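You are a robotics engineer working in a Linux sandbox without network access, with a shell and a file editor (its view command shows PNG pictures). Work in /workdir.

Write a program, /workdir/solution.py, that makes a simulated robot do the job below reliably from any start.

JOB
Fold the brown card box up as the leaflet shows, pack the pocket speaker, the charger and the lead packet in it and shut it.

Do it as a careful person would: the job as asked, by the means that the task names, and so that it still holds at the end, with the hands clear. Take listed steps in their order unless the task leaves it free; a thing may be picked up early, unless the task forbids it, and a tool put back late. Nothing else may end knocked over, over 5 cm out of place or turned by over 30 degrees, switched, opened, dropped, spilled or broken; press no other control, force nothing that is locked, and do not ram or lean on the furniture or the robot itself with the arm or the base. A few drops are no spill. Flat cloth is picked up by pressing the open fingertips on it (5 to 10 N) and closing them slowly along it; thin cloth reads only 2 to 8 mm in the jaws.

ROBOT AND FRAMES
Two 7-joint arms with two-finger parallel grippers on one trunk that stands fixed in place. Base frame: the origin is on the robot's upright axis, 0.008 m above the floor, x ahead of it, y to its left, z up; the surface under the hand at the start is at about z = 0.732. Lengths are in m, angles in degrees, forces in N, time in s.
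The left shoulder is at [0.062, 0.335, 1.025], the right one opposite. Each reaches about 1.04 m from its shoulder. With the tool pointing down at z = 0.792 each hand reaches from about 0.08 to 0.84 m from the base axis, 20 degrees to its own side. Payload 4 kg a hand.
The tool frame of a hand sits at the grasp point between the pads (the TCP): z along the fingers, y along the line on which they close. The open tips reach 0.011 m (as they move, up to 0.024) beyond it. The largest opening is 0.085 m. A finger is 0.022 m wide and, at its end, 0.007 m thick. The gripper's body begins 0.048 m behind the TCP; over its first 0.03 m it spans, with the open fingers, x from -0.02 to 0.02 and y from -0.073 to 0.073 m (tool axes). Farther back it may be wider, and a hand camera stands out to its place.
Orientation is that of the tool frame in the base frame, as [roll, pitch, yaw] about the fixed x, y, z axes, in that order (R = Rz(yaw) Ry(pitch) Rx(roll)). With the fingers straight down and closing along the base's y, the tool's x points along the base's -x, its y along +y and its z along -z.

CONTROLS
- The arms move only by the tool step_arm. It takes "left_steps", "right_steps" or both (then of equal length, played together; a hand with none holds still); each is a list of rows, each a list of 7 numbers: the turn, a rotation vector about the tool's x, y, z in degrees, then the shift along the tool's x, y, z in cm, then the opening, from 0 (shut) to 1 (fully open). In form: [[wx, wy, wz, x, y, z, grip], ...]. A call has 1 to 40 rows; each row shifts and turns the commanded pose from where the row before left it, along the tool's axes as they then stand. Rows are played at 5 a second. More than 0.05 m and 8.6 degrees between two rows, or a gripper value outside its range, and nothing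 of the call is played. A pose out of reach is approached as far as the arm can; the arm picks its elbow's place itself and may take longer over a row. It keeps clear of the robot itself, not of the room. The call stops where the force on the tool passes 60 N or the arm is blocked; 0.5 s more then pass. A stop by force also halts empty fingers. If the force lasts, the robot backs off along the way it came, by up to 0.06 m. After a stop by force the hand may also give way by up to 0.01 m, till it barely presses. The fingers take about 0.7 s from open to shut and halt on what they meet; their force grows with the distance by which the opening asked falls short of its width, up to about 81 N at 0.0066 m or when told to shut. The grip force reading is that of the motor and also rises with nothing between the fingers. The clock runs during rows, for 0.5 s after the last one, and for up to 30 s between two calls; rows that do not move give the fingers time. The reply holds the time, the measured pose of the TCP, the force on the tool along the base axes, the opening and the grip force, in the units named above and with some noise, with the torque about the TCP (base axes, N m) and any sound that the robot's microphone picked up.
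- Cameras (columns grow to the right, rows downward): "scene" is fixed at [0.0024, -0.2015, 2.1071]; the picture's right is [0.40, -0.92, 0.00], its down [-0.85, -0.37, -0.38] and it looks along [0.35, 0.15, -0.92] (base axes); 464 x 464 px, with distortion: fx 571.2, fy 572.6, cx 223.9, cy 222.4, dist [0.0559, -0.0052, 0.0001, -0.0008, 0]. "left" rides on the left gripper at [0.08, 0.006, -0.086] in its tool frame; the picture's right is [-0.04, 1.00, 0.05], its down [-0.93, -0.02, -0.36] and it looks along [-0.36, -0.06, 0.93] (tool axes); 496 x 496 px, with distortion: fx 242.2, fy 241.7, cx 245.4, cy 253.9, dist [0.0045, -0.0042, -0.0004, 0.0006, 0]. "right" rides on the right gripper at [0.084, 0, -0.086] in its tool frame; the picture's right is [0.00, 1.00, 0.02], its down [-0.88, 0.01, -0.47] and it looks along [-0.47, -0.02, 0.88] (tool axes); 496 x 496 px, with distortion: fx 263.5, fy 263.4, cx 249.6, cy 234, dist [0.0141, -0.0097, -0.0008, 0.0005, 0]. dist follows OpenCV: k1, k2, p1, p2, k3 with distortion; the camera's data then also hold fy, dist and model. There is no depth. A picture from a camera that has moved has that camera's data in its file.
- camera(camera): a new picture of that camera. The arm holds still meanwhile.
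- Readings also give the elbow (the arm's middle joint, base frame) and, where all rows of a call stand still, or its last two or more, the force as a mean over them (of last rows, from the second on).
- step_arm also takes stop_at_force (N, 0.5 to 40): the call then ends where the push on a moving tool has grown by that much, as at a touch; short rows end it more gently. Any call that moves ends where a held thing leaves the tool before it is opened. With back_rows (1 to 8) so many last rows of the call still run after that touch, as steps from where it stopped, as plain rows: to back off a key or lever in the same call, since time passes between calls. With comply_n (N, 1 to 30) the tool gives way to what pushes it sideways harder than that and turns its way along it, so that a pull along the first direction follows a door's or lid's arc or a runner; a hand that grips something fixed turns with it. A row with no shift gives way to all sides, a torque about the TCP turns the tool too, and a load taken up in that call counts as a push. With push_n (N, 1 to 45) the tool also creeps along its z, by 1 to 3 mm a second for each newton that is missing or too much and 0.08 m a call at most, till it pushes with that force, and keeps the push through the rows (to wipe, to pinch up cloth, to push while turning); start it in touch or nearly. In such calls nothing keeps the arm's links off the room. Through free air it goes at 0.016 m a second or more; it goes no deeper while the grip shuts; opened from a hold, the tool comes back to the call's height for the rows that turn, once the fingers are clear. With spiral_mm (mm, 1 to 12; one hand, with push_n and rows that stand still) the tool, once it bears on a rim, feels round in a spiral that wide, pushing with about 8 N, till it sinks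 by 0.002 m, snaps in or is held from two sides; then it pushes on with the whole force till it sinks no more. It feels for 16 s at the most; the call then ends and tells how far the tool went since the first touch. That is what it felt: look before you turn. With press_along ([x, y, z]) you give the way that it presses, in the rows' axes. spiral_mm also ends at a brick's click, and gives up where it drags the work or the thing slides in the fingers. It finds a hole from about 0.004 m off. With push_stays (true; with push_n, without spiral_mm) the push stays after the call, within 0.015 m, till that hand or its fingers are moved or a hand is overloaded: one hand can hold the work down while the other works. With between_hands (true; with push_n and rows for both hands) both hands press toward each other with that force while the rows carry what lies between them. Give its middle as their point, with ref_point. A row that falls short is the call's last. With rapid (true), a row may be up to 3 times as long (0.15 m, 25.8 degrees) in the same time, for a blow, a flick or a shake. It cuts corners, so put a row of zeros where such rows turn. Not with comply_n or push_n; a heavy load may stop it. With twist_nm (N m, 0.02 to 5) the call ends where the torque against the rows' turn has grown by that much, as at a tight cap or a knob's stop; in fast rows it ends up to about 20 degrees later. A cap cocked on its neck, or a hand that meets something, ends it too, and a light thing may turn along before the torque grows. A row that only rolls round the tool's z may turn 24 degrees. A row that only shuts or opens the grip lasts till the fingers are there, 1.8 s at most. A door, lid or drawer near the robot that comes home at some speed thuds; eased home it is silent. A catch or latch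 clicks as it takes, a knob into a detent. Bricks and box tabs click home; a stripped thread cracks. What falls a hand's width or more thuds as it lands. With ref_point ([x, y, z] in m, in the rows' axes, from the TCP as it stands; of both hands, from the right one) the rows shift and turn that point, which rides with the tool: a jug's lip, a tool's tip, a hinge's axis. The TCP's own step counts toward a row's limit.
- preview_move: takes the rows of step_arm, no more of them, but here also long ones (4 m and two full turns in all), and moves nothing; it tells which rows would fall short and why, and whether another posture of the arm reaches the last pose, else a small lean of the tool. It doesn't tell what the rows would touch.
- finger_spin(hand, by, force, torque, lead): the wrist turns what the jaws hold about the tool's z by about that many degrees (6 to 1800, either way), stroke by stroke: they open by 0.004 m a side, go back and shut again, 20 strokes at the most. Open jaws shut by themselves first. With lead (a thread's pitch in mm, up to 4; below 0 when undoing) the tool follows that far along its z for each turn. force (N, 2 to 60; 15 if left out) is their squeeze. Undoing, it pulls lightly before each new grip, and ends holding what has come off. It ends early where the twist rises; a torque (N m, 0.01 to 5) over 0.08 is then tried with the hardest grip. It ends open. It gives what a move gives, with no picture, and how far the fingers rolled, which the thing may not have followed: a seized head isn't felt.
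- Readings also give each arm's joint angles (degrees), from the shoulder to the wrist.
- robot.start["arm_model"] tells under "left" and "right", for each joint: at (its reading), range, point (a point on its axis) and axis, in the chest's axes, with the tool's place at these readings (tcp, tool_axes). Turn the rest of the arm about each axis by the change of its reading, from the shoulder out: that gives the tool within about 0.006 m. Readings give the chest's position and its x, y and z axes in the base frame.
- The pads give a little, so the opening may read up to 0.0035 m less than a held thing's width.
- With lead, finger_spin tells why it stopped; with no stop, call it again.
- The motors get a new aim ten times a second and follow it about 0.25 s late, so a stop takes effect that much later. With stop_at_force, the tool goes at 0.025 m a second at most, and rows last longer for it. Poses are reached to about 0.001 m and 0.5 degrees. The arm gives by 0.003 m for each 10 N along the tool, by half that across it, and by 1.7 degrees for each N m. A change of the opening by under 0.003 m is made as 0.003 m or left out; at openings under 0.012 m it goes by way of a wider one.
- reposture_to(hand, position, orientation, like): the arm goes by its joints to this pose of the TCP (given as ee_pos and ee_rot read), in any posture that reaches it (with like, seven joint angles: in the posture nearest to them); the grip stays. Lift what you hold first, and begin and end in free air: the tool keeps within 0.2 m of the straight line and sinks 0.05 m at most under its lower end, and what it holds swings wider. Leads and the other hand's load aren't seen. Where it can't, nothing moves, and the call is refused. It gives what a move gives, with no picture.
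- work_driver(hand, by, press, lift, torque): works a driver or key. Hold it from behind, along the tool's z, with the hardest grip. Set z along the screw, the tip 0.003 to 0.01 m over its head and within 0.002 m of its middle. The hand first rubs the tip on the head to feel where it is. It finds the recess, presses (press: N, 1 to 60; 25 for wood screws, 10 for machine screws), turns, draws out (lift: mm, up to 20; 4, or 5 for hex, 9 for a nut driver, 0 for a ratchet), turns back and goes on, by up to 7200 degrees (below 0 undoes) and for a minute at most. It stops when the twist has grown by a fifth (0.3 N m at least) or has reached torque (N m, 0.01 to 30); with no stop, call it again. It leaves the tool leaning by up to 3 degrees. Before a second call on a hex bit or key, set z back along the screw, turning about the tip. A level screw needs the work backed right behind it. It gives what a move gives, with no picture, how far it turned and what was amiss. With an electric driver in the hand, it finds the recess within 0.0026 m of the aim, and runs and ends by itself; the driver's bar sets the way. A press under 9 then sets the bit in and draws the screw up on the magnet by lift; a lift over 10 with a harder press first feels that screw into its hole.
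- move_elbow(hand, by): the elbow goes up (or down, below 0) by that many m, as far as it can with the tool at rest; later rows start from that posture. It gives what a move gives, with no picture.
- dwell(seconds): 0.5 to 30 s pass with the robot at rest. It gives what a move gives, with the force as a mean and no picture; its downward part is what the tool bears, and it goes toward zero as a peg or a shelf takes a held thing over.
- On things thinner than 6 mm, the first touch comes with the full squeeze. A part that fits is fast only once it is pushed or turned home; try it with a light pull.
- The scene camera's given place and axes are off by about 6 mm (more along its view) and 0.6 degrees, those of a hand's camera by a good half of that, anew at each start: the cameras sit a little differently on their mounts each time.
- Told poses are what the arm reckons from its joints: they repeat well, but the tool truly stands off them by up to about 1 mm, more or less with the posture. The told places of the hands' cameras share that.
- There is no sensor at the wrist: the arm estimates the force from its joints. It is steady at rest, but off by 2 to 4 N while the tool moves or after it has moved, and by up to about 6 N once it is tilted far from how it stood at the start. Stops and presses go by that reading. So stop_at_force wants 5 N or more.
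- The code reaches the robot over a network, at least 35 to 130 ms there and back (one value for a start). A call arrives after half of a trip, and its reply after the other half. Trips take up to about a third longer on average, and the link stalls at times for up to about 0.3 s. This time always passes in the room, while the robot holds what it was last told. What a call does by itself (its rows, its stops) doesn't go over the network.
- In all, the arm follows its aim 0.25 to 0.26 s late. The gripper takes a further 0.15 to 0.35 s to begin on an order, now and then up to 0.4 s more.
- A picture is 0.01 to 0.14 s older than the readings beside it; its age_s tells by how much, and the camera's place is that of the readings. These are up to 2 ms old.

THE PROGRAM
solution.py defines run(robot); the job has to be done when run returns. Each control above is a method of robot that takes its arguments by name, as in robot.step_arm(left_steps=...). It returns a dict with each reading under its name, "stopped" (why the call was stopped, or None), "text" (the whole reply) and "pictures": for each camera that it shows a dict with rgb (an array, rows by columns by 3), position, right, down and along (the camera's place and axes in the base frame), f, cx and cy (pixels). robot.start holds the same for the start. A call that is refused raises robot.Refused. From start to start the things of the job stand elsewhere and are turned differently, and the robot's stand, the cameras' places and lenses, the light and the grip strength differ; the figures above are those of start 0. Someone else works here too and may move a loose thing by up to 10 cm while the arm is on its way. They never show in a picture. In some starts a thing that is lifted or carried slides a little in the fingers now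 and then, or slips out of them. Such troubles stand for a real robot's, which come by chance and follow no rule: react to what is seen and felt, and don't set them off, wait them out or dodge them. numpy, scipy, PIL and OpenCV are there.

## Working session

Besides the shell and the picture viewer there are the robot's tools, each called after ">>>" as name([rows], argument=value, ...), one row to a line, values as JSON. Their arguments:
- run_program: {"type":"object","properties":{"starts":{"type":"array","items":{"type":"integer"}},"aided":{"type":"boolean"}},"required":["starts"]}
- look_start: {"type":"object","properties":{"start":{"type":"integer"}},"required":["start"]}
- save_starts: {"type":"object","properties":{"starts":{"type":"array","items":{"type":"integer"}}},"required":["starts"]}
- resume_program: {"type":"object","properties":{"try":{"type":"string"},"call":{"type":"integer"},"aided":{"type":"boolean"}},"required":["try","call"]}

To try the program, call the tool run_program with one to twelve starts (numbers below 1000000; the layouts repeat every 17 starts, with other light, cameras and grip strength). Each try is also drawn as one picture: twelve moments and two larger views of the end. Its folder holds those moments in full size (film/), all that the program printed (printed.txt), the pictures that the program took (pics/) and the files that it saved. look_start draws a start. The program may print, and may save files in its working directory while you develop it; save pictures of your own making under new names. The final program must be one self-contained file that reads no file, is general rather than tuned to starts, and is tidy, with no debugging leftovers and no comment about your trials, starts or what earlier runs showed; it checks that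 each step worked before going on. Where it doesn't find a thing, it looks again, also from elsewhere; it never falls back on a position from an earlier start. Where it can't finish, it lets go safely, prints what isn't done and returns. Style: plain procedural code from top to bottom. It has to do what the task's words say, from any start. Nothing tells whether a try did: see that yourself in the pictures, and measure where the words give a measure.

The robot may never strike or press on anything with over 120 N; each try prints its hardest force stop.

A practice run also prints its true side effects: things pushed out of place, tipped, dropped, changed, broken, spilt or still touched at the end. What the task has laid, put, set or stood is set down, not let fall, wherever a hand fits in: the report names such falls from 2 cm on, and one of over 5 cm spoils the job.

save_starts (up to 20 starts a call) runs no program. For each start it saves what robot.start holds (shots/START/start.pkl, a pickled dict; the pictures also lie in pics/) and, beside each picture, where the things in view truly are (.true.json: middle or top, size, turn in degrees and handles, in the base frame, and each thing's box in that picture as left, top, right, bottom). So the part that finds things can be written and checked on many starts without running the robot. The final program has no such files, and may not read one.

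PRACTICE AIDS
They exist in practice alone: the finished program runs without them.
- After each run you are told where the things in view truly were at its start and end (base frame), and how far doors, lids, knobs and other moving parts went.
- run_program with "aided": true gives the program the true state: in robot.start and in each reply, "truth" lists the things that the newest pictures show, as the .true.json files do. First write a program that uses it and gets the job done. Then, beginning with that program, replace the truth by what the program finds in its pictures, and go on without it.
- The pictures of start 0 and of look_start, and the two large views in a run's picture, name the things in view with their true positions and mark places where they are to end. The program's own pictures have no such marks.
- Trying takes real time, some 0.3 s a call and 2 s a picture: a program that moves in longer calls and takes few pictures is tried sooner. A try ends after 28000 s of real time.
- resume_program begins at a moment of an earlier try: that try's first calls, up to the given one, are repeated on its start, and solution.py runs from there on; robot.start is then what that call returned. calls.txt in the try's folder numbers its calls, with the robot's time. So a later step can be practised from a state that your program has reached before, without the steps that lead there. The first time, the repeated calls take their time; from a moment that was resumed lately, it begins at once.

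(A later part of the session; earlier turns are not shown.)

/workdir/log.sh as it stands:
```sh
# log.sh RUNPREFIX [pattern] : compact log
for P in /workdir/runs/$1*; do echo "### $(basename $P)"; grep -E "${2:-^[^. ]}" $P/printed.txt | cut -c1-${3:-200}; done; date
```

>>> run_program(starts=[49,50,52,56,58,59,61,62,65], aided=true)

```text
start 49: the program ran to its end; ended at 675 s after 340 calls; force stops 0; side effects: none; picture: runs/056_start49/film.png
truly, at the start (base frame, m): brown card box middle [0.506, -0.006, 0.75], turned -76.0 degrees; pocket speaker middle [0.539, -0.192, 0.759], turned 73.0 degrees; brown card box inside top [0.507, -0.005, 0.752], turned -76.0 degrees; charger middle [0.648, 0.201, 0.759], turned 144.0 degrees; lead packet middle [0.37, 0.175, 0.758], turned -130.0 degrees; brown card box right front ear middle [0.454, -0.132, 0.75], turned to -0.0 degrees (shut 90.0, open 0.0); brown card box left back ear middle [0.555, 0.119, 0.75], turned to 0.0 degrees (shut 90.0, open 0.0); brown card box left side middle [0.479, 0.1, 0.75], turned to 0.0 degrees (shut 90.0, open 0.0); brown card box right side middle [0.533, -0.112, 0.75], turned to 0.0 degrees (shut 90.0, open 0.0); brown card box wall top middle [0.404, -0.032, 0.75], turned to -0.0 degrees (shut 90.0, open 0.0); brown card box inner wall middle [0.379, -0.038, 0.75], turned to 0.0 degrees (shut 90.0, open 0.0); brown card box front wall middle [0.429, -0.026, 0.75], turned to -0.0 degrees (shut 90.0, open 0.0); brown card box left lid wing middle [0.632, 0.128, 0.75], turned to 0.0 degrees (shut 90.0, open 0.0); brown card box left front ear middle [0.4, 0.079, 0.75], turned to -0.0 degrees (shut 90.0, open 0.0); brown card box right back ear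 middle [0.609, -0.092, 0.75], turned to 0.0 degrees (shut 90.0, open 0.0); brown card box back wall middle [0.583, 0.014, 0.75], turned to -0.0 degrees (shut 90.0, open 0.0)
truly, at the end (base frame, m): brown card box right lid wing middle [0.478, 0.027, 0.778], turned to 91.8 degrees (shut 90.0, open 0.0); brown card box left lid wing middle [0.468, 0.19, 0.778], turned to 88.6 degrees (shut 90.0, open 0.0); brown card box right side middle [0.474, 0.021, 0.773], turned to 89.4 degrees (shut 90.0, open 0.0); brown card box left side middle [0.462, 0.194, 0.773], turned to 89.4 degrees (shut 90.0, open 0.0); brown card box lid middle [0.475, 0.108, 0.794], turned to 94.1 degrees (shut 90.0, open 0.0); brown card box wall top middle [0.414, 0.104, 0.796], turned to 85.4 degrees (shut 90.0, open 0.0); brown card box back wall middle [0.525, 0.112, 0.773], turned to 87.3 degrees (shut 90.0, open 0.0); brown card box lid flap middle [0.423, 0.105, 0.775], turned to 85.5 degrees (shut 90.0, open 0.0); brown card box inner wall middle [0.418, 0.105, 0.774], turned to 93.6 degrees (shut 90.0, open 0.0); brown card box front wall middle [0.411, 0.104, 0.773], turned to 89.4 degrees (shut 90.0, open 0.0); leaflet middle [0.729, -0.354, 0.882], turned -91.0 degrees
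truly, parts that move: brown card box right front ear turns from 90 (shut) to 0 (open) degrees: -0 at the start, -1.7 to 154.8 on the way, 89.6 at the end; brown card box left back ear turns from 90 (shut) to 0 (open) degrees: 0 at the start, -2.6 to 153.1 on the way, 89.5 at the end; brown card box left side turns from 90 (shut) to 0 (open) degrees: 0 at the start, 0 to 135.7 on the way, 89.4 at the end; brown card box right side turns from 90 (shut) to 0 (open) degrees: 0 at the start, 0 to 135.2 on the way, 89.4 at the end; brown card box wall top turns from 90 (shut) to 0 (open) degrees: -0 at the start, -0 to 97.3 on the way, 85.4 at the end; brown card box inner wall turns from 90 (shut) to 0 (open) degrees: 0 at the start, -5.6 to 107.7 on the way, 93.6 at the end; brown card box front wall turns from 90 (shut) to 0 (open) degrees: -0 at the start, -0 to 90.6 on the way, 89.4 at the end; brown card box left lid wing turns from 90 (shut) to 0 (open) degrees: 0 at the start, 0 to 151 on the way, 88.6 at the end

start 50: the program ran to its end; ended at 720 s after 375 calls; force stops 0; side effects: none; picture: runs/056_start50/film.png
truly, at the start (base frame, m): brown card box middle [0.505, 0.029, 0.738], turned -89.0 degrees; pocket speaker middle [0.451, 0.19, 0.747], turned -172.0 degrees; brown card box inside top [0.507, 0.029, 0.74], turned -89.0 degrees; charger middle [0.567, 0.191, 0.747], turned 15.0 degrees; lead packet middle [0.544, -0.208, 0.745], turned -114.0 degrees; brown card box right front ear middle [0.424, -0.08, 0.738], turned to -0.0 degrees (shut 90.0, open 0.0); brown card box right side middle [0.506, -0.08, 0.738], turned to 0.0 degrees (shut 90.0, open 0.0); brown card box left side middle [0.504, 0.139, 0.738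], turned to 0.0 degrees (shut 90.0, open 0.0); brown card box left front ear middle [0.422, 0.138, 0.738], turned to -0.0 degrees (shut 90.0, open 0.0); brown card box left back ear middle [0.583, 0.139, 0.738], turned to 0.0 degrees (shut 90.0, open 0.0); brown card box right back ear middle [0.585, -0.079, 0.738], turned to 0.0 degrees (shut 90.0, open 0.0); brown card box front wall middle [0.426, 0.029, 0.738], turned to -0.0 degrees (shut 90.0, open 0.0); brown card box wall top middle [0.4, 0.028, 0.738], turned to -0.0 degrees (shut 90.0, open 0.0); brown card box inner wall middle [0.374, 0.028, 0.738], turned to 0.0 degrees (shut 90.0, open 0.0); brown card box back wall middle [0.584, 0.03, 0.738], turned to -0.0 degrees (shut 90.0, open 0.0); brown card box left lid wing middle [0.66, 0.129, 0.738], turned to 0.0 degrees (shut 90.0, open 0.0)
truly, at the end (base frame, m): brown card box middle [0.472, 0.09, 0.738], turned -97.0 degrees; brown card box left lid wing middle [0.486, 0.171, 0.769], turned to 90.1 degrees (shut 90.0, open 0.0); brown card box right lid wing middle [0.467, 0.009, 0.769], turned to 91.1 degrees (shut 90.0, open 0.0); brown card box left side middle [0.482, 0.176, 0.761], turned to 89.5 degrees (shut 90.0, open 0.0); brown card box right back ear middle [0.518, 0.023, 0.761], turned to 89.3 degrees (shut 90.0, open 0.0); brown card box right side middle [0.462, 0.004, 0.761], turned to 89.2 degrees (shut 90.0, open 0.0); brown card box lid middle [0.479, 0.089, 0.785], turned to 91.0 degrees (shut 90.0, open 0.0); brown card box wall top middle [0.419, 0.096, 0.784], turned to 78.3 degrees (shut 90.0, open 0.0); brown card box back wall middle [0.529, 0.083, 0.761], turned to 87.0 degrees (shut 90.0, open 0.0); brown card box lid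 flap middle [0.427, 0.095, 0.769], turned to 88.3 degrees (shut 90.0, open 0.0); brown card box inner wall middle [0.423, 0.096, 0.762], turned to 100.6 degrees (shut 90.0, open 0.0); brown card box front wall middle [0.416, 0.097, 0.761], turned to 89.5 degrees (shut 90.0, open 0.0); leaflet middle [0.786, -0.306, 0.869], turned -82.0 degrees
truly, parts that move: brown card box right front ear turns from 90 (shut) to 0 (open) degrees: -0 at the start, -1.5 to 154.1 on the way, 89.6 at the end; brown card box right side turns from 90 (shut) to 0 (open) degrees: 0 at the start, 0 to 135 on the way, 89.2 at the end; brown card box left side turns from 90 (shut) to 0 (open) degrees: 0 at the start, 0 to 136.1 on the way, 89.5 at the end; brown card box left front ear turns from 90 (shut) to 0 (open) degrees: -0 at the start, -3.5 to 154.8 on the way, 89.6 at the end; brown card box left back ear turns from 90 (shut) to 0 (open) degrees: 0 at the start, -3.5 to 151.6 on the way, 89.3 at the end; brown card box right back ear turns from 90 (shut) to 0 (open) degrees: 0 at the start, -1.5 to 152.7 on the way, 89.3 at the end; brown card box front wall turns from 90 (shut) to 0 (open) degrees: -0 at the start, -0 to 90.7 on the way, 89.5 at the end; brown card box wall top turns from 90 (shut) to 0 (open) degrees: -0 at the start, -0 to 83.5 on the way, 78.3 at the end

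start 52: the program ran to its end; ended at 678 s after 355 calls; force stops 0; side effects: none; picture: runs/056_start52/film.png
truly, at the start (base frame, m): brown card box middle [0.501, -0.023, 0.75], turned -72.0 degrees; pocket speaker middle [0.687, 0.281, 0.759], turned -144.0 degrees; brown card box inside top [0.503, -0.022, 0.752], turned -72.0 degrees; charger middle [0.509, -0.279, 0.759], turned -149.0 degrees; lead packet middle [0.613, 0.22, 0.759], turned 75.0 degrees; brown card box left back ear middle [0.542, 0.105, 0.75], turned to 0.0 degrees (shut 90.0, open 0.0); brown card box right front ear middle [0.457, -0.152, 0.75], turned to -0.0 degrees (shut 90.0, open 0.0); brown card box left lid wing middle [0.619, 0.118, 0.75], turned to 0.0 degrees (shut 90.0, open 0.0); brown card box left side middle [0.467, 0.081, 0.75], turned to 0.0 degrees (shut 90.0, open 0.0); brown card box right side middle [0.535, -0.127, 0.75], turned to 0.0 degrees (shut 90.0, open 0.0); brown card box inner wall middle [0.377, -0.063, 0.75], turned to -0.0 degrees (shut 90.0, open 0.0); brown card box wall top middle [0.401, -0.055, 0.75], turned to -0.0 degrees (shut 90.0, open 0.0); brown card box front wall middle [0.426, -0.047, 0.75], turned to -0.0 degrees (shut 90.0, open 0.0); brown card box left front ear middle [0.39, 0.056, 0.75], turned to -0.0 degrees (shut 90.0, open 0.0); brown card box right back ear middle [0.609, -0.102, 0.75], turned to 0.0 degrees (shut 90.0, open 0.0); brown card box back wall middle [0.576, 0.001, 0.75], turned to -0.0 degrees (shut 90.0, open 0.0)
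truly, at the end (base frame, m): brown card box right lid wing middle [0.513, 0.011, 0.78], turned to 90.5 degrees (shut 90.0, open 0.0); brown card box left lid wing middle [0.504, 0.173, 0.78], turned to 94.7 degrees (shut 90.0, open 0.0); brown card box right side middle [0.509, 0.006, 0.773], turned to 89.3 degrees (shut 90.0, open 0.0); brown card box left side middle [0.499, 0.179, 0.773], turned to 89.6 degrees (shut 90.0, open 0.0); brown card box lid middle [0.511, 0.093, 0.796], turned to 92.2 degrees (shut 90.0, open 0.0); brown card box wall top middle [0.45, 0.089, 0.796], turned to 87.9 degrees (shut 90.0, open 0.0); brown card box back wall middle [0.561, 0.096, 0.773], turned to 87.1 degrees (shut 90.0, open 0.0); brown card box lid flap middle [0.459, 0.09, 0.778], turned to 87.2 degrees (shut 90.0, open 0.0); brown card box inner wall middle [0.454, 0.09, 0.774], turned to 91.2 degrees (shut 90.0, open 0.0); brown card box front wall middle [0.447, 0.089, 0.773], turned to 89.3 degrees (shut 90.0, open 0.0); leaflet middle [0.766, -0.371, 0.882], turned -87.0 degrees
truly, parts that move: brown card box left back ear turns from 90 (shut) to 0 (open) degrees: 0 at the start, -4 to 151.5 on the way, 89.4 at the end; brown card box right front ear turns from 90 (shut) to 0 (open) degrees: -0 at the start, -0.8 to 155 on the way, 89.6 at the end; brown card box left lid wing turns from 90 (shut) to 0 (open) degrees: 0 at the start, -0.2 to 161.2 on the way, 94.7 at the end; brown card box left side turns from 90 (shut) to 0 (open) degrees: 0 at the start, 0 to 136.4 on the way, 89.6 at the end; brown card box right side turns from 90 (shut) to 0 (open) degrees: 0 at the start, 0 to 134.6 on the way, 89.3 at the end; brown card box inner wall turns from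 90 (shut) to 0 (open) degrees: -0 at the start, -6.4 to 109.2 on the way, 91.2 at the end; brown card box wall top turns from 90 (shut) to 0 (open) degrees: -0 at the start, -0 to 97.7 on the way, 87.9 at the end; brown card box front wall turns from 90 (shut) to 0 (open) degrees: -0 at the start, -0 to 90.7 on the way, 89.3 at the end

start 56: the program ran to its end; ended at 788 s after 411 calls; force stops 0; side effects: lead packet broken; picture: runs/056_start56/film.png
truly, at the start (base frame, m): brown card box middle [0.541, -0.096, 0.735], turned 100.0 degrees; pocket speaker middle [0.643, 0.076, 0.743], turned 144.0 degrees; brown card box inside top [0.54, -0.096, 0.736], turned 100.0 degrees; charger middle [0.464, 0.148, 0.743], turned -159.0 degrees; lead packet middle [0.326, -0.302, 0.743], turned -171.0 degrees; brown card box left back ear middle [0.483, -0.217, 0.735], turned to 0.0 degrees (shut 90.0, open 0.0); brown card box left lid wing middle [0.405, -0.219, 0.735], turned to 0.0 degrees (shut 90.0, open 0.0); brown card box left side middle [0.56, -0.203, 0.735], turned to 0.0 degrees (shut 90.0, open 0.0); brown card box back wall middle [0.463, -0.109, 0.735], turned to -0.0 degrees (shut 90.0, open 0.0); brown card box lid middle [0.39, -0.122, 0.735], turned to -0.0 degrees (shut 90.0, open 0.0); brown card box left front ear middle [0.641, -0.189, 0.735], turned to -0.0 degrees (shut 90.0, open 0.0); brown card box lid flap middle [0.322, -0.134, 0.735], turned to 0.0 degrees (shut 90.0, open 0.0); brown card box front wall middle [0.62, -0.082, 0.735], turned to -0.0 degrees (shut 90.0, open 0.0); leaflet middle [0.539, -0.53, 0.866], turned -86.0 degrees; brown card box right back ear middle [0.445, -0.002, 0.735],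 turned to 0.0 degrees (shut 90.0, open 0.0); brown card box right side middle [0.522, 0.012, 0.735], turned to 0.0 degrees (shut 90.0, open 0.0)
truly, at the end (base frame, m): brown card box left lid wing middle [0.473, 0.113, 0.764], turned to 90.2 degrees (shut 90.0, open 0.0); brown card box right lid wing middle [0.467, -0.051, 0.764], turned to 90.8 degrees (shut 90.0, open 0.0); brown card box left side middle [0.468, 0.118, 0.758], turned to 89.3 degrees (shut 90.0, open 0.0); brown card box right side middle [0.463, -0.056, 0.758], turned to 89.3 degrees (shut 90.0, open 0.0); brown card box lid middle [0.473, 0.031, 0.78], turned to 92.4 degrees (shut 90.0, open 0.0); brown card box wall top middle [0.412, 0.033, 0.781], turned to 71.5 degrees (shut 90.0, open 0.0); brown card box back wall middle [0.523, 0.029, 0.758], turned to 87.1 degrees (shut 90.0, open 0.0); brown card box lid flap middle [0.42, 0.032, 0.763], turned to 87.1 degrees (shut 90.0, open 0.0); brown card box inner wall middle [0.416, 0.032, 0.76], turned to 107.2 degrees (shut 90.0, open 0.0); brown card box front wall middle [0.409, 0.033, 0.758], turned to 89.7 degrees (shut 90.0, open 0.0)
truly, parts that move: brown card box left back ear turns from 90 (shut) to 0 (open) degrees: 0 at the start, -1.9 to 152.8 on the way, 89.3 at the end; brown card box left lid wing turns from 90 (shut) to 0 (open) degrees: 0 at the start, -0.1 to 153.6 on the way, 90.2 at the end; brown card box left side turns from 90 (shut) to 0 (open) degrees: 0 at the start, 0 to 135.3 on the way, 89.3 at the end; brown card box back wall turns from 90 (shut) to 0 (open) degrees: -0 at the start, -0.4 to 90.5 on the way, 87.1 at the end; brown card box lid turns from 90 (shut) to 0 (open) degrees: -0 at the start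, -0.2 to 92.5 on the way, 92.4 at the end; brown card box left front ear turns from 90 (shut) to 0 (open) degrees: -0 at the start, -2 to 155.8 on the way, 89.6 at the end; brown card box lid flap turns from 90 (shut) to 0 (open) degrees: 0 at the start, -1.3 to 117.7 on the way, 87.1 at the end; brown card box front wall turns from 90 (shut) to 0 (open) degrees: -0 at the start, -0 to 91 on the way, 89.7 at the end

start 58: the program ran to its end; ended at 842 s after 409 calls; force stops 0; side effects: lead packet broken; picture: runs/056_start58/film.png
truly, at the start (base frame, m): brown card box middle [0.416, 0.137, 0.734], turned 104.0 degrees; pocket speaker middle [0.462, -0.221, 0.743], turned 131.0 degrees; brown card box inside top [0.414, 0.136, 0.735], turned 104.0 degrees; charger middle [0.247, 0.335, 0.742], turned -124.0 degrees; lead packet middle [0.462, 0.435, 0.741], turned 6.0 degrees; leaflet middle [0.658, -0.208, 0.865], turned -88.0 degrees; brown card box right front ear middle [0.469, 0.262, 0.734], turned to -0.0 degrees (shut 90.0, open 0.0); brown card box right side middle [0.389, 0.243, 0.734], turned to 0.0 degrees (shut 90.0, open 0.0); brown card box right back ear middle [0.313, 0.224, 0.734], turned to 0.0 degrees (shut 90.0, open 0.0); brown card box inner wall middle [0.542, 0.168, 0.734], turned to -0.0 degrees (shut 90.0, open 0.0); brown card box wall top middle [0.518, 0.162, 0.734], turned to -0.0 degrees (shut 90.0, open 0.0); brown card box front wall middle [0.492, 0.156, 0.734], turned to -0.0 degrees (shut 90.0, open 0.0); wash basket middle [0.667, -0.64, 0.772], turned -85.0 degrees; brown card box left side middle [0.442, 0.031, 0.734], turned to -0.0 degrees (shut 90.0, open 0.0); brown card box left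 back ear middle [0.365, 0.012, 0.734], turned to 0.0 degrees (shut 90.0, open 0.0)
truly, at the end (base frame, m): brown card box middle [0.24, 0.207, 0.734], turned -76.0 degrees; pocket speaker middle [0.236, 0.249, 0.746], turned -64.0 degrees; brown card box inside top [0.242, 0.207, 0.735], turned -76.0 degrees; charger middle [0.263, 0.154, 0.745], turned -75.0 degrees; lead packet middle [0.254, 0.198, 0.744], turned 105.0 degrees; brown card box lid flap middle [0.288, 0.219, 0.876], turned to 62.4 degrees (shut 90.0, open 0.0); brown card box right lid wing middle [0.318, 0.143, 0.82], turned to 92.6 degrees (shut 90.0, open 0.0); brown card box left lid wing middle [0.277, 0.301, 0.82], turned to 88.8 degrees (shut 90.0, open 0.0); brown card box lid middle [0.314, 0.226, 0.82], turned to 48.3 degrees (shut 90.0, open 0.0); brown card box right back ear middle [0.308, 0.161, 0.756], turned to 89.1 degrees (shut 90.0, open 0.0); brown card box right side middle [0.262, 0.123, 0.756], turned to 89.6 degrees (shut 90.0, open 0.0); brown card box left back ear middle [0.277, 0.28, 0.756], turned to 88.6 degrees (shut 90.0, open 0.0); brown card box wall top middle [0.189, 0.194, 0.779], turned to 89.1 degrees (shut 90.0, open 0.0); brown card box left side middle [0.219, 0.291, 0.756], turned to 89.1 degrees (shut 90.0, open 0.0); brown card box back wall middle [0.309, 0.224, 0.751], turned to 51.7 degrees (shut 90.0, open 0.0); brown card box inner wall middle [0.192, 0.195, 0.757], turned to 90.0 degrees (shut 90.0, open 0.0)
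truly, parts that move: brown card box right front ear turns from 90 (shut) to 0 (open) degrees: -0 at the start, -0.8 to 153.3 on the way, 89.6 at the end; brown card box right side turns from 90 (shut) to 0 (open) degrees: 0 at the start, 0 to 134.6 on the way, 89.6 at the end; brown card box right back ear turns from 90 (shut) to 0 (open) degrees: 0 at the start, -0.8 to 153.8 on the way, 89.1 at the end; brown card box inner wall turns from 90 (shut) to 0 (open) degrees: -0 at the start, -10.6 to 108.8 on the way, 90 at the end; brown card box wall top turns from 90 (shut) to 0 (open) degrees: -0 at the start, -0 to 98 on the way, 89.1 at the end; brown card box front wall turns from 90 (shut) to 0 (open) degrees: -0 at the start, -0 to 90.6 on the way, 89.3 at the end; brown card box left side turns from 90 (shut) to 0 (open) degrees: -0 at the start, -0 to 137.9 on the way, 89.1 at the end; brown card box left back ear turns from 90 (shut) to 0 (open) degrees: 0 at the start, -7.3 to 151.6 on the way, 88.6 at the end

start 59: the program ran to its end; ended at 691 s after 363 calls; force stops 1, the hardest at 60 N; side effects: none; picture: runs/056_start59/film.png
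truly, at the start (base frame, m): brown card box middle [0.632, 0.032, 0.747], turned -98.0 degrees; pocket speaker middle [0.669, -0.266, 0.757], turned 41.0 degrees; brown card box inside top [0.634, 0.032, 0.749], turned -98.0 degrees; charger middle [0.601, 0.291, 0.755], turned -102.0 degrees; lead packet middle [0.738, 0.21, 0.754], turned -112.0 degrees; brown card box right front ear middle [0.537, -0.065, 0.747], turned to -0.0 degrees (shut 90.0, open 0.0); brown card box left front ear middle [0.565, 0.151, 0.747], turned to -0.0 degrees (shut 90.0, open 0.0); brown card box right side middle [0.618, -0.076, 0.747], turned to 0.0 degrees (shut 90.0, open 0.0); brown card box left side middle [0.646, 0.141, 0.747], turned to 0.0 degrees (shut 90.0, open 0.0); brown card box right back ear middle [0.696, -0.086, 0.747], turned to 0.0 degrees (shut 90.0, open 0.0); brown card box wall top middle [0.528, 0.046, 0.747], turned to -0.0 degrees (shut 90.0, open 0.0); brown card box front wall middle [0.553, 0.043, 0.747], turned to -0.0 degrees (shut 90.0, open 0.0); brown card box inner wall middle [0.503, 0.049, 0.747], turned to 0.0 degrees (shut 90.0, open 0.0); brown card box left back ear middle [0.724, 0.13, 0.747], turned to 0.0 degrees (shut 90.0, open 0.0); brown card box right lid wing middle [0.774, -0.085, 0.747], turned to 0.0 degrees (shut 90.0, open 0.0); brown card box back wall middle [0.711, 0.022, 0.747], turned to -0.0 degrees (shut 90.0, open 0.0)
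truly, at the end (base frame, m): brown card box right lid wing middle [0.588, -0.002, 0.774], turned to 90.3 degrees (shut 90.0, open 0.0); brown card box right side middle [0.586, -0.007, 0.77], turned to 89.3 degrees (shut 90.0, open 0.0); brown card box left lid wing middle [0.563, 0.159, 0.774], turned to 91.3 degrees (shut 90.0, open 0.0); brown card box left side middle [0.559, 0.164, 0.77], turned to 89.5 degrees (shut 90.0, open 0.0); brown card box lid middle [0.577, 0.079, 0.79], turned to 91.7 degrees (shut 90.0, open 0.0); brown card box wall top middle [0.52, 0.07, 0.793], turned to 86.5 degrees (shut 90.0, open 0.0); brown card box back wall middle [0.629, 0.087, 0.77], turned to 90.3 degrees (shut 90.0, open 0.0); brown card box lid flap middle [0.527, 0.071, 0.77], turned to 88.6 degrees (shut 90.0, open 0.0); brown card box inner wall middle [0.524, 0.071, 0.771], turned to 92.6 degrees (shut 90.0, open 0.0); brown card box front wall middle [0.517, 0.07, 0.77], turned to 89.3 degrees (shut 90.0, open 0.0)
truly, parts that move: brown card box right front ear turns from 90 (shut) to 0 (open) degrees: -0 at the start, -1.5 to 152.9 on the way, 89.6 at the end; brown card box left front ear turns from 90 (shut) to 0 (open) degrees: -0 at the start, -2.1 to 155 on the way, 89.6 at the end; brown card box right side turns from 90 (shut) to 0 (open) degrees: 0 at the start, 0 to 135 on the way, 89.3 at the end; brown card box left side turns from 90 (shut) to 0 (open) degrees: 0 at the start, 0 to 135.4 on the way, 89.5 at the end; brown card box right back ear turns from 90 (shut) to 0 (open) degrees: 0 at the start, -1.5 to 152.4 on the way, 89.8 at the end; brown card box wall top turns from 90 (shut) to 0 (open) degrees: -0 at the start, -0 to 97.5 on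 the way, 86.5 at the end; brown card box front wall turns from 90 (shut) to 0 (open) degrees: -0 at the start, -0 to 90.7 on the way, 89.3 at the end; brown card box inner wall turns from 90 (shut) to 0 (open) degrees: 0 at the start, -8.8 to 110.1 on the way, 92.6 at the end

start 61: the program ran to its end; ended at 763 s after 384 calls; force stops 0; side effects: none; picture: runs/056_start61/film.png
truly, at the start (base frame, m): brown card box middle [0.487, 0.029, 0.744], turned 1.0 degrees; pocket speaker middle [0.512, 0.335, 0.752], turned -23.0 degrees; brown card box inside top [0.487, 0.031, 0.745], turned 1.0 degrees; charger middle [0.645, 0.251, 0.752], turned -104.0 degrees; lead packet middle [0.448, -0.256, 0.751], turned 144.0 degrees; brown card box lid flap middle [0.483, 0.252, 0.744], turned to 0.0 degrees (shut 90.0, open 0.0); brown card box inner wall middle [0.489, -0.102, 0.744], turned to 0.0 degrees (shut 90.0, open 0.0); brown card box right lid wing middle [0.583, 0.186, 0.744], turned to 0.0 degrees (shut 90.0, open 0.0); brown card box wall top middle [0.489, -0.076, 0.744], turned to -0.0 degrees (shut 90.0, open 0.0); brown card box front wall middle [0.488, -0.05, 0.744], turned to -0.0 degrees (shut 90.0, open 0.0); brown card box left front ear middle [0.379, -0.055, 0.744], turned to -0.0 degrees (shut 90.0, open 0.0); brown card box lid middle [0.485, 0.182, 0.744], turned to -0.0 degrees (shut 90.0, open 0.0); brown card box left side middle [0.378, 0.027, 0.744], turned to 0.0 degrees (shut 90.0, open 0.0); brown card box right front ear middle [0.597, -0.051, 0.744], turned to -0.0 degrees (shut 90.0, open 0.0); brown card box right back ear middle [0.595, 0.109, 0.744], turned to 0.0 degrees (shut 90.0, open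 0.0); brown card box left lid wing middle [0.386, 0.183, 0.744], turned to 0.0 degrees (shut 90.0, open 0.0)
truly, at the end (base frame, m): brown card box right lid wing middle [0.485, 0.056, 0.771], turned to 93.2 degrees (shut 90.0, open 0.0); brown card box left lid wing middle [0.483, 0.22, 0.771], turned to 89.3 degrees (shut 90.0, open 0.0); brown card box right side middle [0.48, 0.051, 0.766], turned to 89.4 degrees (shut 90.0, open 0.0); brown card box left side middle [0.478, 0.223, 0.766], turned to 91.7 degrees (shut 90.0, open 0.0); brown card box lid middle [0.486, 0.137, 0.787], turned to 94.1 degrees (shut 90.0, open 0.0); brown card box back wall middle [0.537, 0.138, 0.766], turned to 87.3 degrees (shut 90.0, open 0.0); brown card box wall top middle [0.425, 0.136, 0.789], turned to 86.8 degrees (shut 90.0, open 0.0); brown card box lid flap middle [0.434, 0.137, 0.768], turned to 85.5 degrees (shut 90.0, open 0.0); brown card box inner wall middle [0.429, 0.136, 0.767], turned to 92.2 degrees (shut 90.0, open 0.0); brown card box front wall middle [0.422, 0.136, 0.766], turned to 89.3 degrees (shut 90.0, open 0.0); leaflet middle [0.662, -0.358, 0.875], turned -96.0 degrees
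truly, parts that move: brown card box lid flap turns from 90 (shut) to 0 (open) degrees: 0 at the start, -1.1 to 117.6 on the way, 85.5 at the end; brown card box inner wall turns from 90 (shut) to 0 (open) degrees: 0 at the start, -4.9 to 106.1 on the way, 92.2 at the end; brown card box right lid wing turns from 90 (shut) to 0 (open) degrees: 0 at the start, 0 to 160.6 on the way, 93.2 at the end; brown card box wall top turns from 90 (shut) to 0 (open) degrees: -0 at the start, -0 to 97.9 on the way, 86.8 at the end; brown card box front wall turns from 90 (shut) to 0 (open) degrees: -0 at the start, -0 to 90.6 on the way, 89.3 at the end; brown card box left front ear turns from 90 (shut) to 0 (open) degrees: -0 at the start, -2.3 to 155 on the way, 89.6 at the end; brown card box lid turns from 90 (shut) to 0 (open) degrees: -0 at the start, -0.1 to 94.1 on the way, 94.1 at the end; brown card box left side turns from 90 (shut) to 0 (open) degrees: 0 at the start, 0 to 135.5 on the way, 91.7 at the end

start 62: the program ran to its end; ended at 730 s after 372 calls; force stops 0; side effects: lead packet broken; picture: runs/056_start62/film.png
truly, at the start (base frame, m): brown card box middle [0.436, 0.179, 0.733], turned -179.0 degrees; pocket speaker middle [0.32, 0.448, 0.741], turned 99.0 degrees; brown card box inside top [0.436, 0.177, 0.734], turned -179.0 degrees; charger middle [0.416, 0.491, 0.742], turned 25.0 degrees; lead packet middle [0.571, -0.105, 0.741], turned 8.0 degrees; brown card box right back ear middle [0.329, 0.098, 0.733], turned to 0.0 degrees (shut 90.0, open 0.0); brown card box right lid wing middle [0.341, 0.021, 0.733], turned to 0.0 degrees (shut 90.0, open 0.0); brown card box back wall middle [0.438, 0.099, 0.733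], turned to -0.0 degrees (shut 90.0, open 0.0); brown card box lid middle [0.439, 0.025, 0.733], turned to -0.0 degrees (shut 90.0, open 0.0); brown card box right side middle [0.327, 0.176, 0.733], turned to 0.0 degrees (shut 90.0, open 0.0); brown card box lid flap middle [0.441, -0.044, 0.733], turned to 0.0 degrees (shut 90.0, open 0.0); brown card box left lid wing middle [0.538, 0.025, 0.733], turned to 0.0 degrees (shut 90.0, open 0.0); brown card box left back ear middle [0.547, 0.102, 0.733], turned to 0.0 degrees (shut 90.0, open 0.0); brown card box right front ear middle [0.325, 0.258, 0.733], turned to -0.0 degrees (shut 90.0, open 0.0); brown card box front wall middle [0.434, 0.258, 0.733], turned to -0.0 degrees (shut 90.0, open 0.0); brown card box left side middle [0.545, 0.181, 0.733], turned to 0.0 degrees (shut 90.0, open 0.0)
truly, at the end (base frame, m): brown card box left lid wing middle [0.461, 0.309, 0.76], turned to 87.6 degrees (shut 90.0, open 0.0); brown card box right lid wing middle [0.45, 0.146, 0.76], turned to 93.8 degrees (shut 90.0, open 0.0); brown card box left side middle [0.459, 0.313, 0.756], turned to 89.9 degrees (shut 90.0, open 0.0); brown card box right side middle [0.447, 0.14, 0.756], turned to 89.3 degrees (shut 90.0, open 0.0); brown card box lid middle [0.458, 0.227, 0.777], turned to 90.9 degrees (shut 90.0, open 0.0); brown card box wall top middle [0.4, 0.231, 0.778], turned to 86.9 degrees (shut 90.0, open 0.0); brown card box back wall middle [0.51, 0.223, 0.756], turned to 90.6 degrees (shut 90.0, open 0.0); brown card box lid flap middle [0.407, 0.23, 0.757], turned to 89.5 degrees (shut 90.0, open 0.0); brown card box inner wall middle [0.404, 0.23, 0.756], turned to 92.2 degrees (shut 90.0, open 0.0); brown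 card box front wall middle [0.397, 0.231, 0.756], turned to 89.3 degrees (shut 90.0, open 0.0); leaflet middle [0.781, -0.116, 0.864], turned -78.0 degrees
truly, parts that move: brown card box right back ear turns from 90 (shut) to 0 (open) degrees: 0 at the start, -2 to 157.4 on the way, 94.1 at the end; brown card box right lid wing turns from 90 (shut) to 0 (open) degrees: 0 at the start, 0 to 159.9 on the way, 93.8 at the end; brown card box back wall turns from 90 (shut) to 0 (open) degrees: -0 at the start, -1.1 to 90.7 on the way, 90.6 at the end; brown card box lid turns from 90 (shut) to 0 (open) degrees: -0 at the start, -0.6 to 90.9 on the way, 90.9 at the end; brown card box right side turns from 90 (shut) to 0 (open) degrees: 0 at the start, 0 to 135.3 on the way, 89.3 at the end; brown card box lid flap turns from 90 (shut) to 0 (open) degrees: 0 at the start, -1.2 to 117.6 on the way, 89.5 at the end; brown card box left lid wing turns from 90 (shut) to 0 (open) degrees: 0 at the start, -0.3 to 146.8 on the way, 87.6 at the end; brown card box left back ear turns from 90 (shut) to 0 (open) degrees: 0 at the start, -3.7 to 164 on the way, 96.3 at the end

start 65: the program ran to its end; ended at 684 s after 365 calls; force stops 0; side effects: lead packet broken; picture: runs/056_start65/film.png
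truly, at the start (base frame, m): brown card box middle [0.548, -0.146, 0.742], turned -83.0 degrees; pocket speaker middle [0.374, 0.043, 0.75], turned 81.0 degrees; brown card box inside top [0.55, -0.145, 0.743], turned -83.0 degrees; charger middle [0.539, 0.088, 0.75], turned 34.0 degrees; lead packet middle [0.424, -0.332, 0.749], turned 0.0 degrees; leaflet middle [0.589, -0.573, 0.873], turned -106.0 degrees; brown card box left front ear middle [0.454, -0.047, 0.742], turned to -0.0 degrees (shut 90.0, open 0.0); brown card box right front ear middle [0.479, -0.263, 0.742], turned to -0.0 degrees (shut 90.0, open 0.0); brown card box right side middle [0.561, -0.254, 0.742], turned to 0.0 degrees (shut 90.0, open 0.0); brown card box left side middle [0.535, -0.037, 0.742], turned to 0.0 degrees (shut 90.0, open 0.0); brown card box right back ear middle [0.639, -0.245, 0.742], turned to 0.0 degrees (shut 90.0, open 0.0); brown card box left back ear middle [0.613, -0.028, 0.742], turned to 0.0 degrees (shut 90.0, open 0.0); brown card box front wall middle [0.469, -0.155, 0.742], turned to -0.0 degrees (shut 90.0, open 0.0); brown card box wall top middle [0.443, -0.158, 0.742], turned to -0.0 degrees (shut 90.0, open 0.0); brown card box inner wall middle [0.418, -0.161, 0.742], turned to 0.0 degrees (shut 90.0, open 0.0); brown card box right lid wing middle [0.714, -0.225, 0.742], turned to 0.0 degrees (shut 90.0, open 0.0)
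truly, at the end (base frame, m): brown card box middle [0.455, -0.014, 0.742], turned -85.0 degrees; brown card box inside top [0.457, -0.014, 0.743], turned -85.0 degrees; brown card box right lid wing middle [0.468, -0.095, 0.768], turned to 89.8 degrees (shut 90.0, open 0.0); brown card box right side middle [0.463, -0.1, 0.764], turned to 89.6 degrees (shut 90.0, open 0.0); brown card box left lid wing middle [0.453, 0.068, 0.768], turned to 90.9 degrees (shut 90.0, open 0.0); brown card box left back ear middle [0.503, 0.052, 0.764], turned to 89.4 degrees (shut 90.0, open 0.0); brown card box left side middle [0.447, 0.072, 0.764], turned to 89.6 degrees (shut 90.0, open 0.0); brown card box lid middle [0.462, -0.013, 0.785], turned to 95.0 degrees (shut 90.0, open 0.0); brown card box back wall middle [0.513, -0.009, 0.764], turned to 87.4 degrees (shut 90.0, open 0.0); brown card box wall top middle [0.402, -0.019, 0.787], turned to 85.3 degrees (shut 90.0, open 0.0); brown card box lid flap middle [0.41, -0.018, 0.764], turned to 84.6 degrees (shut 90.0, open 0.0); brown card box inner wall middle [0.406, -0.018, 0.765], turned to 93.8 degrees (shut 90.0, open 0.0); brown card box front wall middle [0.399, -0.019, 0.764], turned to 89.4 degrees (shut 90.0, open 0.0)
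truly, parts that move: brown card box left front ear turns from 90 (shut) to 0 (open) degrees: -0 at the start, -2.4 to 152.7 on the way, 89.6 at the end; brown card box right front ear turns from 90 (shut) to 0 (open) degrees: -0 at the start, -2.8 to 153.1 on the way, 89.6 at the end; brown card box right side turns from 90 (shut) to 0 (open) degrees: 0 at the start, 0 to 135.7 on the way, 89.6 at the end; brown card box left side turns from 90 (shut) to 0 (open) degrees: 0 at the start, 0 to 135.6 on the way, 89.6 at the end; brown card box right back ear turns from 90 (shut) to 0 (open) degrees: 0 at the start, -2.7 to 153.7 on the way, 89.4 at the end; brown card box left back ear turns from 90 (shut) to 0 (open) degrees: 0 at the start, -2.4 to 153.1 on the way, 89.4 at the end; brown card box front wall turns from 90 (shut) to 0 (open) degrees: -0 at the start, -0 to 90.6 on the way, 89.4 at the end; brown card box wall top turns from 90 (shut) to 0 (open) degrees: -0 at the start, -0 to 97.5 on the way, 85.3 at the end
```

```bash
cd /workdir && ./log.sh 056 '^(>>|[a-z]|St|CH|Tr|END)' 150 | grep -v "heard: a click"
```

```text
### 056_start49
>> 178 ['heard: click, click']
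END 340 t=675 FW89 WT85 IW94 BW87 LID94 FLA86 RS89 RFE90 RBE89 RW92 LS89 LFE90 LBE90 LW89 err[0.4 -0.2 -0.3 0.3] t0
### 056_start50
the charger is not between the fingers; trying again
>> 214 ['heard: click, click']
END 375 t=720 FW90 WT78 IW101 BW87 LID91 FLA88 RS89 RFE90 RBE89 RW91 LS90 LFE90 LBE89 LW90 err[0.3 0.3 0.1 -0.2] t0
### 056_start52
>> 188 ['heard: click, click']
>> 318 ['stopped in row 7 (left hand): the held thing left the tool; the commanded pose is now the measured one']
END 355 t=678 FW89 WT88 IW91 BW87 LID92 FLA87 RS89 RFE90 RBE89 RW90 LS90 LFE90 LBE89 LW95 err[-1.4 -1.0 -0.2 -0.1] t0
### 056_start56
>> 197 ['heard: click, click']
>> 276 ['stopped in row 3 (left hand): the held thing left the tool; the commanded pose is now the measured one']
the arm stopped: stopped in row 3 (left hand): the held thing left the tool; the commanded pose is now the measured one; trying again
>> 349 ['heard: crack']
>> 350 ['stopped in row 2 (right hand): the held thing left the tool; the commanded pose is now the measured one']
the arm stopped: stopped in row 2 (right hand): the held thing left the tool; the commanded pose is now the measured one; trying again
END 411 t=788 FW90 WT72 IW107 BW87 LID92 FLA87 RS89 RFE90 RBE89 RW91 LS89 LFE90 LBE89 LW90 err[-0.3 -1.0 0.2 -0.1] t0
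### 056_start58
>> 50 ['stopped in row 7 (left hand): the held thing left the tool; the commanded pose is now the measured one']
>> 51 ['stopped in row 1 (left hand): the held thing left the tool; the commanded pose is now the measured one']
>> 191 ['heard: click, click']
>> 319 ['heard: crack', 'stopped in row 7 (left hand): the held thing left the tool; the commanded pose is now the measured one']
the back wall is not folded; trying again
the lid is not folded; trying again
>> 402 ['stopped in row 8 (right hand): the held thing left the tool; the commanded pose is now the measured one']
Stopped, as the back wall is not folded. Not done: shutting the box
END 409 t=842 FW89 WT89 IW90 BW52 LID48 FLA62 RS90 RFE90 RBE89 RW93 LS89 LFE90 LBE89 LW89 err[-0.4 -2.2 0.5 -0.1] t0
### 056_start59
>> 102 ['stops so far: 1, the hardest at 60 N', 'stopped in row 14 (left hand): the force on the tool passed its limit at 60 N (the readings are from 
the arm stopped: stopped in row 14 (left hand): the force on the tool passed its limit at 60 N (the readings are from after the stop); the commanded p
>> 103 ['stops so far: 1, the hardest at 60 N']
>> 104 ['stops so far: 1, the hardest at 60 N']
>> 105 ['stops so far: 1, the hardest at 60 N']
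>> 108 ['stops so far: 1, the hardest at 60 N']
>> 111 ['stops so far: 1, the hardest at 60 N']
>> 112 ['stops so far: 1, the hardest at 60 N']
>> 113 ['stops so far: 1, the hardest at 60 N']
>> 114 ['stops so far: 1, the hardest at 60 N']
>> 115 ['stops so far: 1, the hardest at 60 N']
>> 116 ['stops so far: 1, the hardest at 60 N']
>> 117 ['stops so far: 1, the hardest at 60 N']
>> 118 ['stops so far: 1, the hardest at 60 N']
>> 119 ['stops so far: 1, the hardest at 60 N']
>> 120 ['stops so far: 1, the hardest at 60 N']
>> 121 ['stops so far: 1, the hardest at 60 N']
>> 124 ['stops so far: 1, the hardest at 60 N']
>> 127 ['stops so far: 1, the hardest at 60 N']
>> 130 ['stops so far: 1, the hardest at 60 N']
>> 131 ['stops so far: 1, the hardest at 60 N']
>> 132 ['stops so far: 1, the hardest at 60 N']
>> 133 ['stops so far: 1, the hardest at 60 N']
>> 134 ['stops so far: 1, the hardest at 60 N']
>> 135 ['stops so far: 1, the hardest at 60 N']
>> 136 ['stops so far: 1, the hardest at 60 N']
>> 137 ['stops so far: 1, the hardest at 60 N']
>> 138 ['stops so far: 1, the hardest at 60 N']
>> 139 ['stops so far: 1, the hardest at 60 N']
>> 140 ['stops so far: 1, the hardest at 60 N']
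>> 143 ['stops so far: 1, the hardest at 60 N']
>> 146 ['stops so far: 1, the hardest at 60 N']
>> 149 ['stops so far: 1, the hardest at 60 N']
>> 150 ['stops so far: 1, the hardest at 60 N']
>> 151 ['stops so far: 1, the hardest at 60 N']
>> 152 ['stops so far: 1, the hardest at 60 N']
>> 153 ['stops so far: 1, the hardest at 60 N']
>> 154 ['stops so far: 1, the hardest at 60 N']
>> 155 ['stops so far: 1, the hardest at 60 N']
>> 156 ['stops so far: 1, the hardest at 60 N']
>> 157 ['stops so far: 1, the hardest at 60 N']
>> 158 ['stops so far: 1, the hardest at 60 N']
>> 159 ['stops so far: 1, the hardest at 60 N']
>> 160 ['stops so far: 1, the hardest at 60 N']
>> 161 ['stops so far: 1, the hardest at 60 N']
>> 162 ['stops so far: 1, the hardest at 60 N']
>> 163 ['stops so far: 1, the hardest at 60 N']
>> 164 ['stops so far: 1, the hardest at 60 N']
>> 165 ['stops so far: 1, the hardest at 60 N']
>> 166 ['stops so far: 1, the hardest at 60 N']
>> 167 ['stops so far: 1, the hardest at 60 N']
>> 168 ['stops so far: 1, the hardest at 60 N']
>> 169 ['stops so far: 1, the hardest at 60 N']
>> 170 ['stops so far: 1, the hardest at 60 N']
>> 171 ['heard: click, click', 'stops so far: 1, the hardest at 60 N']
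>> 172 ['stops so far: 1, the hardest at 60 N']
>> 173 ['stops so far: 1, the hardest at 60 N']
>> 174 ['stops so far: 1, the hardest at 60 N']
>> 175 ['stops so far: 1, the hardest at 60 N']
>> 178 ['stops so far: 1, the hardest at 60 N']
>> 181 ['stops so far: 1, the hardest at 60 N']
>> 184 ['stops so far: 1, the hardest at 60 N']
>> 185 ['stops so far: 1, the hardest at 60 N']
>> 186 ['stops so far: 1, the hardest at 60 N']
>> 187 ['stops so far: 1, the hardest at 60 N']
>> 188 ['stops so far: 1, the hardest at 60 N']
>> 189 ['stops so far: 1, the hardest at 60 N']
>> 190 ['stops so far: 1, the hardest at 60 N']
>> 191 ['stops so far: 1, the hardest at 60 N']
>> 192 ['stops so far: 1, the hardest at 60 N']
>> 193 ['stops so far: 1, the hardest at 60 N']
>> 194 ['stops so far: 1, the hardest at 60 N']
>> 195 ['stops so far: 1, the hardest at 60 N']
>> 196 ['stops so far: 1, the hardest at 60 N']
>> 197 ['stops so far: 1, the hardest at 60 N']
>> 198 ['stops so far: 1, the hardest at 60 N']
>> 199 ['stops so far: 1, the hardest at 60 N']
>> 202 ['stops so far: 1, the hardest at 60 N']
>> 203 ['stops so far: 1, the hardest at 60 N']
>> 204 ['stops so far: 1, the hardest at 60 N']
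>> 205 ['stops so far: 1, the hardest at 60 N']
>> 206 ['stops so far: 1, the hardest at 60 N']
>> 207 ['stops so far: 1, the hardest at 60 N']
>> 208 ['stops so far: 1, the hardest at 60 N']
>> 209 ['stops so far: 1, the hardest at 60 N']
>> 210 ['stops so far: 1, the hardest at 60 N']
>> 211 ['stops so far: 1, the hardest at 60 N']
>> 212 ['stops so far: 1, the hardest at 60 N']
>> 213 ['stops so far: 1, the hardest at 60 N']
>> 216 ['stops so far: 1, the hardest at 60 N']
>> 217 ['stops so far: 1, the hardest at 60 N']
>> 218 ['stops so far: 1, the hardest at 60 N']
>> 219 ['stops so far: 1, the hardest at 60 N']
>> 220 ['stops so far: 1, the hardest at 60 N']
>> 221 ['stops so far: 1, the hardest at 60 N']
>> 222 ['stops so far: 1, the hardest at 60 N']
>> 223 ['stops so far: 1, the hardest at 60 N']
>> 224 ['stops so far: 1, the hardest at 60 N']
>> 225 ['stops so far: 1, the hardest at 60 N']
>> 226 ['stops so far: 1, the hardest at 60 N']
>> 227 ['stops so far: 1, the hardest at 60 N']
>> 228 ['stops so far: 1, the hardest at 60 N']
>> 231 ['stops so far: 1, the hardest at 60 N']
>> 234 ['stops so far: 1, the hardest at 60 N']
>> 235 ['stops so far: 1, the hardest at 60 N']
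>> 237 ['stops so far: 1, the hardest at 60 N']
>> 239 ['stops so far: 1, the hardest at 60 N']
>> 240 ['stops so far: 1, the hardest at 60 N']
>> 241 ['stops so far: 1, the hardest at 60 N']
>> 242 ['stops so far: 1, the hardest at 60 N']
>> 243 ['stops so far: 1, the hardest at 60 N']
>> 244 ['stops so far: 1, the hardest at 60 N']
>> 245 ['stops so far: 1, the hardest at 60 N']
>> 246 ['stops so far: 1, the hardest at 60 N']
>> 247 ['stops so far: 1, the hardest at 60 N']
>> 248 ['stops so far: 1, the hardest at 60 N']
>> 249 ['stops so far: 1, the hardest at 60 N']
>> 250 ['stops so far: 1, the hardest at 60 N']
>> 251 ['stops so far: 1, the hardest at 60 N', 'stopped in row 3 (right hand): the held thing left the tool; the commanded pose is now the measured o
the arm stopped: stopped in row 3 (right hand): the held thing left the tool; the commanded pose is now the measured one; trying again
>> 252 ['stops so far: 1, the hardest at 60 N']
>> 253 ['stops so far: 1, the hardest at 60 N']
>> 254 ['stops so far: 1, the hardest at 60 N']
>> 257 ['stops so far: 1, the hardest at 60 N']
>> 258 ['stops so far: 1, the hardest at 60 N']
>> 261 ['stops so far: 1, the hardest at 60 N']
>> 264 ['stops so far: 1, the hardest at 60 N']
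>> 265 ['stops so far: 1, the hardest at 60 N']
>> 267 ['stops so far: 1, the hardest at 60 N']
>> 269 ['stops so far: 1, the hardest at 60 N']
>> 270 ['stops so far: 1, the hardest at 60 N']
>> 271 ['stops so far: 1, the hardest at 60 N']
>> 272 ['stops so far: 1, the hardest at 60 N']
>> 273 ['stops so far: 1, the hardest at 60 N']
>> 274 ['stops so far: 1, the hardest at 60 N']
>> 275 ['stops so far: 1, the hardest at 60 N']
>> 276 ['stops so far: 1, the hardest at 60 N']
>> 277 ['stops so far: 1, the hardest at 60 N']
>> 278 ['stops so far: 1, the hardest at 60 N']
>> 279 ['stops so far: 1, the hardest at 60 N']
>> 280 ['stops so far: 1, the hardest at 60 N']
>> 281 ['stops so far: 1, the hardest at 60 N']
>> 282 ['stops so far: 1, the hardest at 60 N']
>> 283 ['stops so far: 1, the hardest at 60 N']
>> 285 ['stops so far: 1, the hardest at 60 N']
>> 286 ['stops so far: 1, the hardest at 60 N']
>> 287 ['stops so far: 1, the hardest at 60 N']
>> 288 ['stops so far: 1, the hardest at 60 N']
>> 291 ['stops so far: 1, the hardest at 60 N']
>> 294 ['stops so far: 1, the hardest at 60 N']
>> 295 ['stops so far: 1, the hardest at 60 N']
>> 297 ['stops so far: 1, the hardest at 60 N']
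>> 299 ['stops so far: 1, the hardest at 60 N']
>> 300 ['stops so far: 1, the hardest at 60 N']
>> 301 ['stops so far: 1, the hardest at 60 N']
>> 302 ['stops so far: 1, the hardest at 60 N']
>> 303 ['stops so far: 1, the hardest at 60 N']
>> 304 ['stops so far: 1, the hardest at 60 N']
>> 305 ['stops so far: 1, the hardest at 60 N']
>> 306 ['stops so far: 1, the hardest at 60 N']
>> 307 ['stops so far: 1, the hardest at 60 N']
>> 309 ['stops so far: 1, the hardest at 60 N']
>> 310 ['stops so far: 1, the hardest at 60 N']
>> 311 ['stops so far: 1, the hardest at 60 N']
>> 312 ['stops so far: 1, the hardest at 60 N']
>> 315 ['stops so far: 1, the hardest at 60 N']
>> 318 ['stops so far: 1, the hardest at 60 N']
>> 319 ['stops so far: 1, the hardest at 60 N']
>> 321 ['stops so far: 1, the hardest at 60 N']
>> 323 ['stops so far: 1, the hardest at 60 N']
>> 324 ['stops so far: 1, the hardest at 60 N']
>> 325 ['stops so far: 1, the hardest at 60 N']
>> 326 ['stops so far: 1, the hardest at 60 N']
>> 327 ['stops so far: 1, the hardest at 60 N']
>> 328 ['stops so far: 1, the hardest at 60 N']
>> 329 ['stops so far: 1, the hardest at 60 N']
>> 330 ['stops so far: 1, the hardest at 60 N']
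>> 331 ['stops so far: 1, the hardest at 60 N']
>> 332 ['stops so far: 1, the hardest at 60 N']
>> 334 ['stops so far: 1, the hardest at 60 N']
>> 335 ['stops so far: 1, the hardest at 60 N']
>> 336 ['stops so far: 1, the hardest at 60 N']
>> 337 ['stops so far: 1, the hardest at 60 N']
>> 340 ['stops so far: 1, the hardest at 60 N']
>> 343 ['stops so far: 1, the hardest at 60 N']
>> 346 ['stops so far: 1, the hardest at 60 N']
>> 347 ['stops so far: 1, the hardest at 60 N']
>> 348 ['stops so far: 1, the hardest at 60 N']
>> 351 ['stops so far: 1, the hardest at 60 N']
>> 352 ['stops so far: 1, the hardest at 60 N']
>> 353 ['stops so far: 1, the hardest at 60 N']
>> 354 ['stops so far: 1, the hardest at 60 N']
>> 355 ['stops so far: 1, the hardest at 60 N']
>> 356 ['stops so far: 1, the hardest at 60 N']
>> 357 ['stops so far: 1, the hardest at 60 N']
>> 358 ['stops so far: 1, the hardest at 60 N']
>> 359 ['stops so far: 1, the hardest at 60 N']
>> 360 ['stops so far: 1, the hardest at 60 N']
>> 361 ['stops so far: 1, the hardest at 60 N']
END 363 t=691 FW89 WT86 IW93 BW90 LID92 FLA89 RS89 RFE90 RBE90 RW90 LS90 LFE90 LBE90 LW91 err[0.4 0.6 -0.0 0.4] t0
### 056_start61
the left side is not folded; trying again
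>> 223 ['heard: click, click']
END 384 t=763 FW89 WT87 IW92 BW87 LID94 FLA86 RS89 RFE90 RBE89 RW93 LS92 LFE90 LBE90 LW89 err[0.7 -0.3 0.4 0.2] t0
### 056_start62
the pocket speaker is not to be found; trying again
>> 207 ['heard: click, click']
>> 335 ['heard: crack', 'stopped in row 7 (right hand): the held thing left the tool; the commanded pose is now the measured one']
END 372 t=730 FW89 WT87 IW92 BW91 LID91 FLA90 RS89 RFE90 RBE94 RW94 LS90 LFE90 LBE96 LW88 err[-0.3 -1.3 0.8 -0.0] t0
### 056_start65
>> 201 ['heard: click, click']
>> 328 ['heard: crack', 'stopped in row 7 (right hand): the held thing left the tool; the commanded pose is now the measured one']
END 365 t=684 FW89 WT85 IW94 BW87 LID95 FLA85 RS90 RFE90 RBE89 RW90 LS90 LFE90 LBE89 LW91 err[-0.5 1.3 0.6 -0.3] t0
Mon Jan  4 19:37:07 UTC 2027
```

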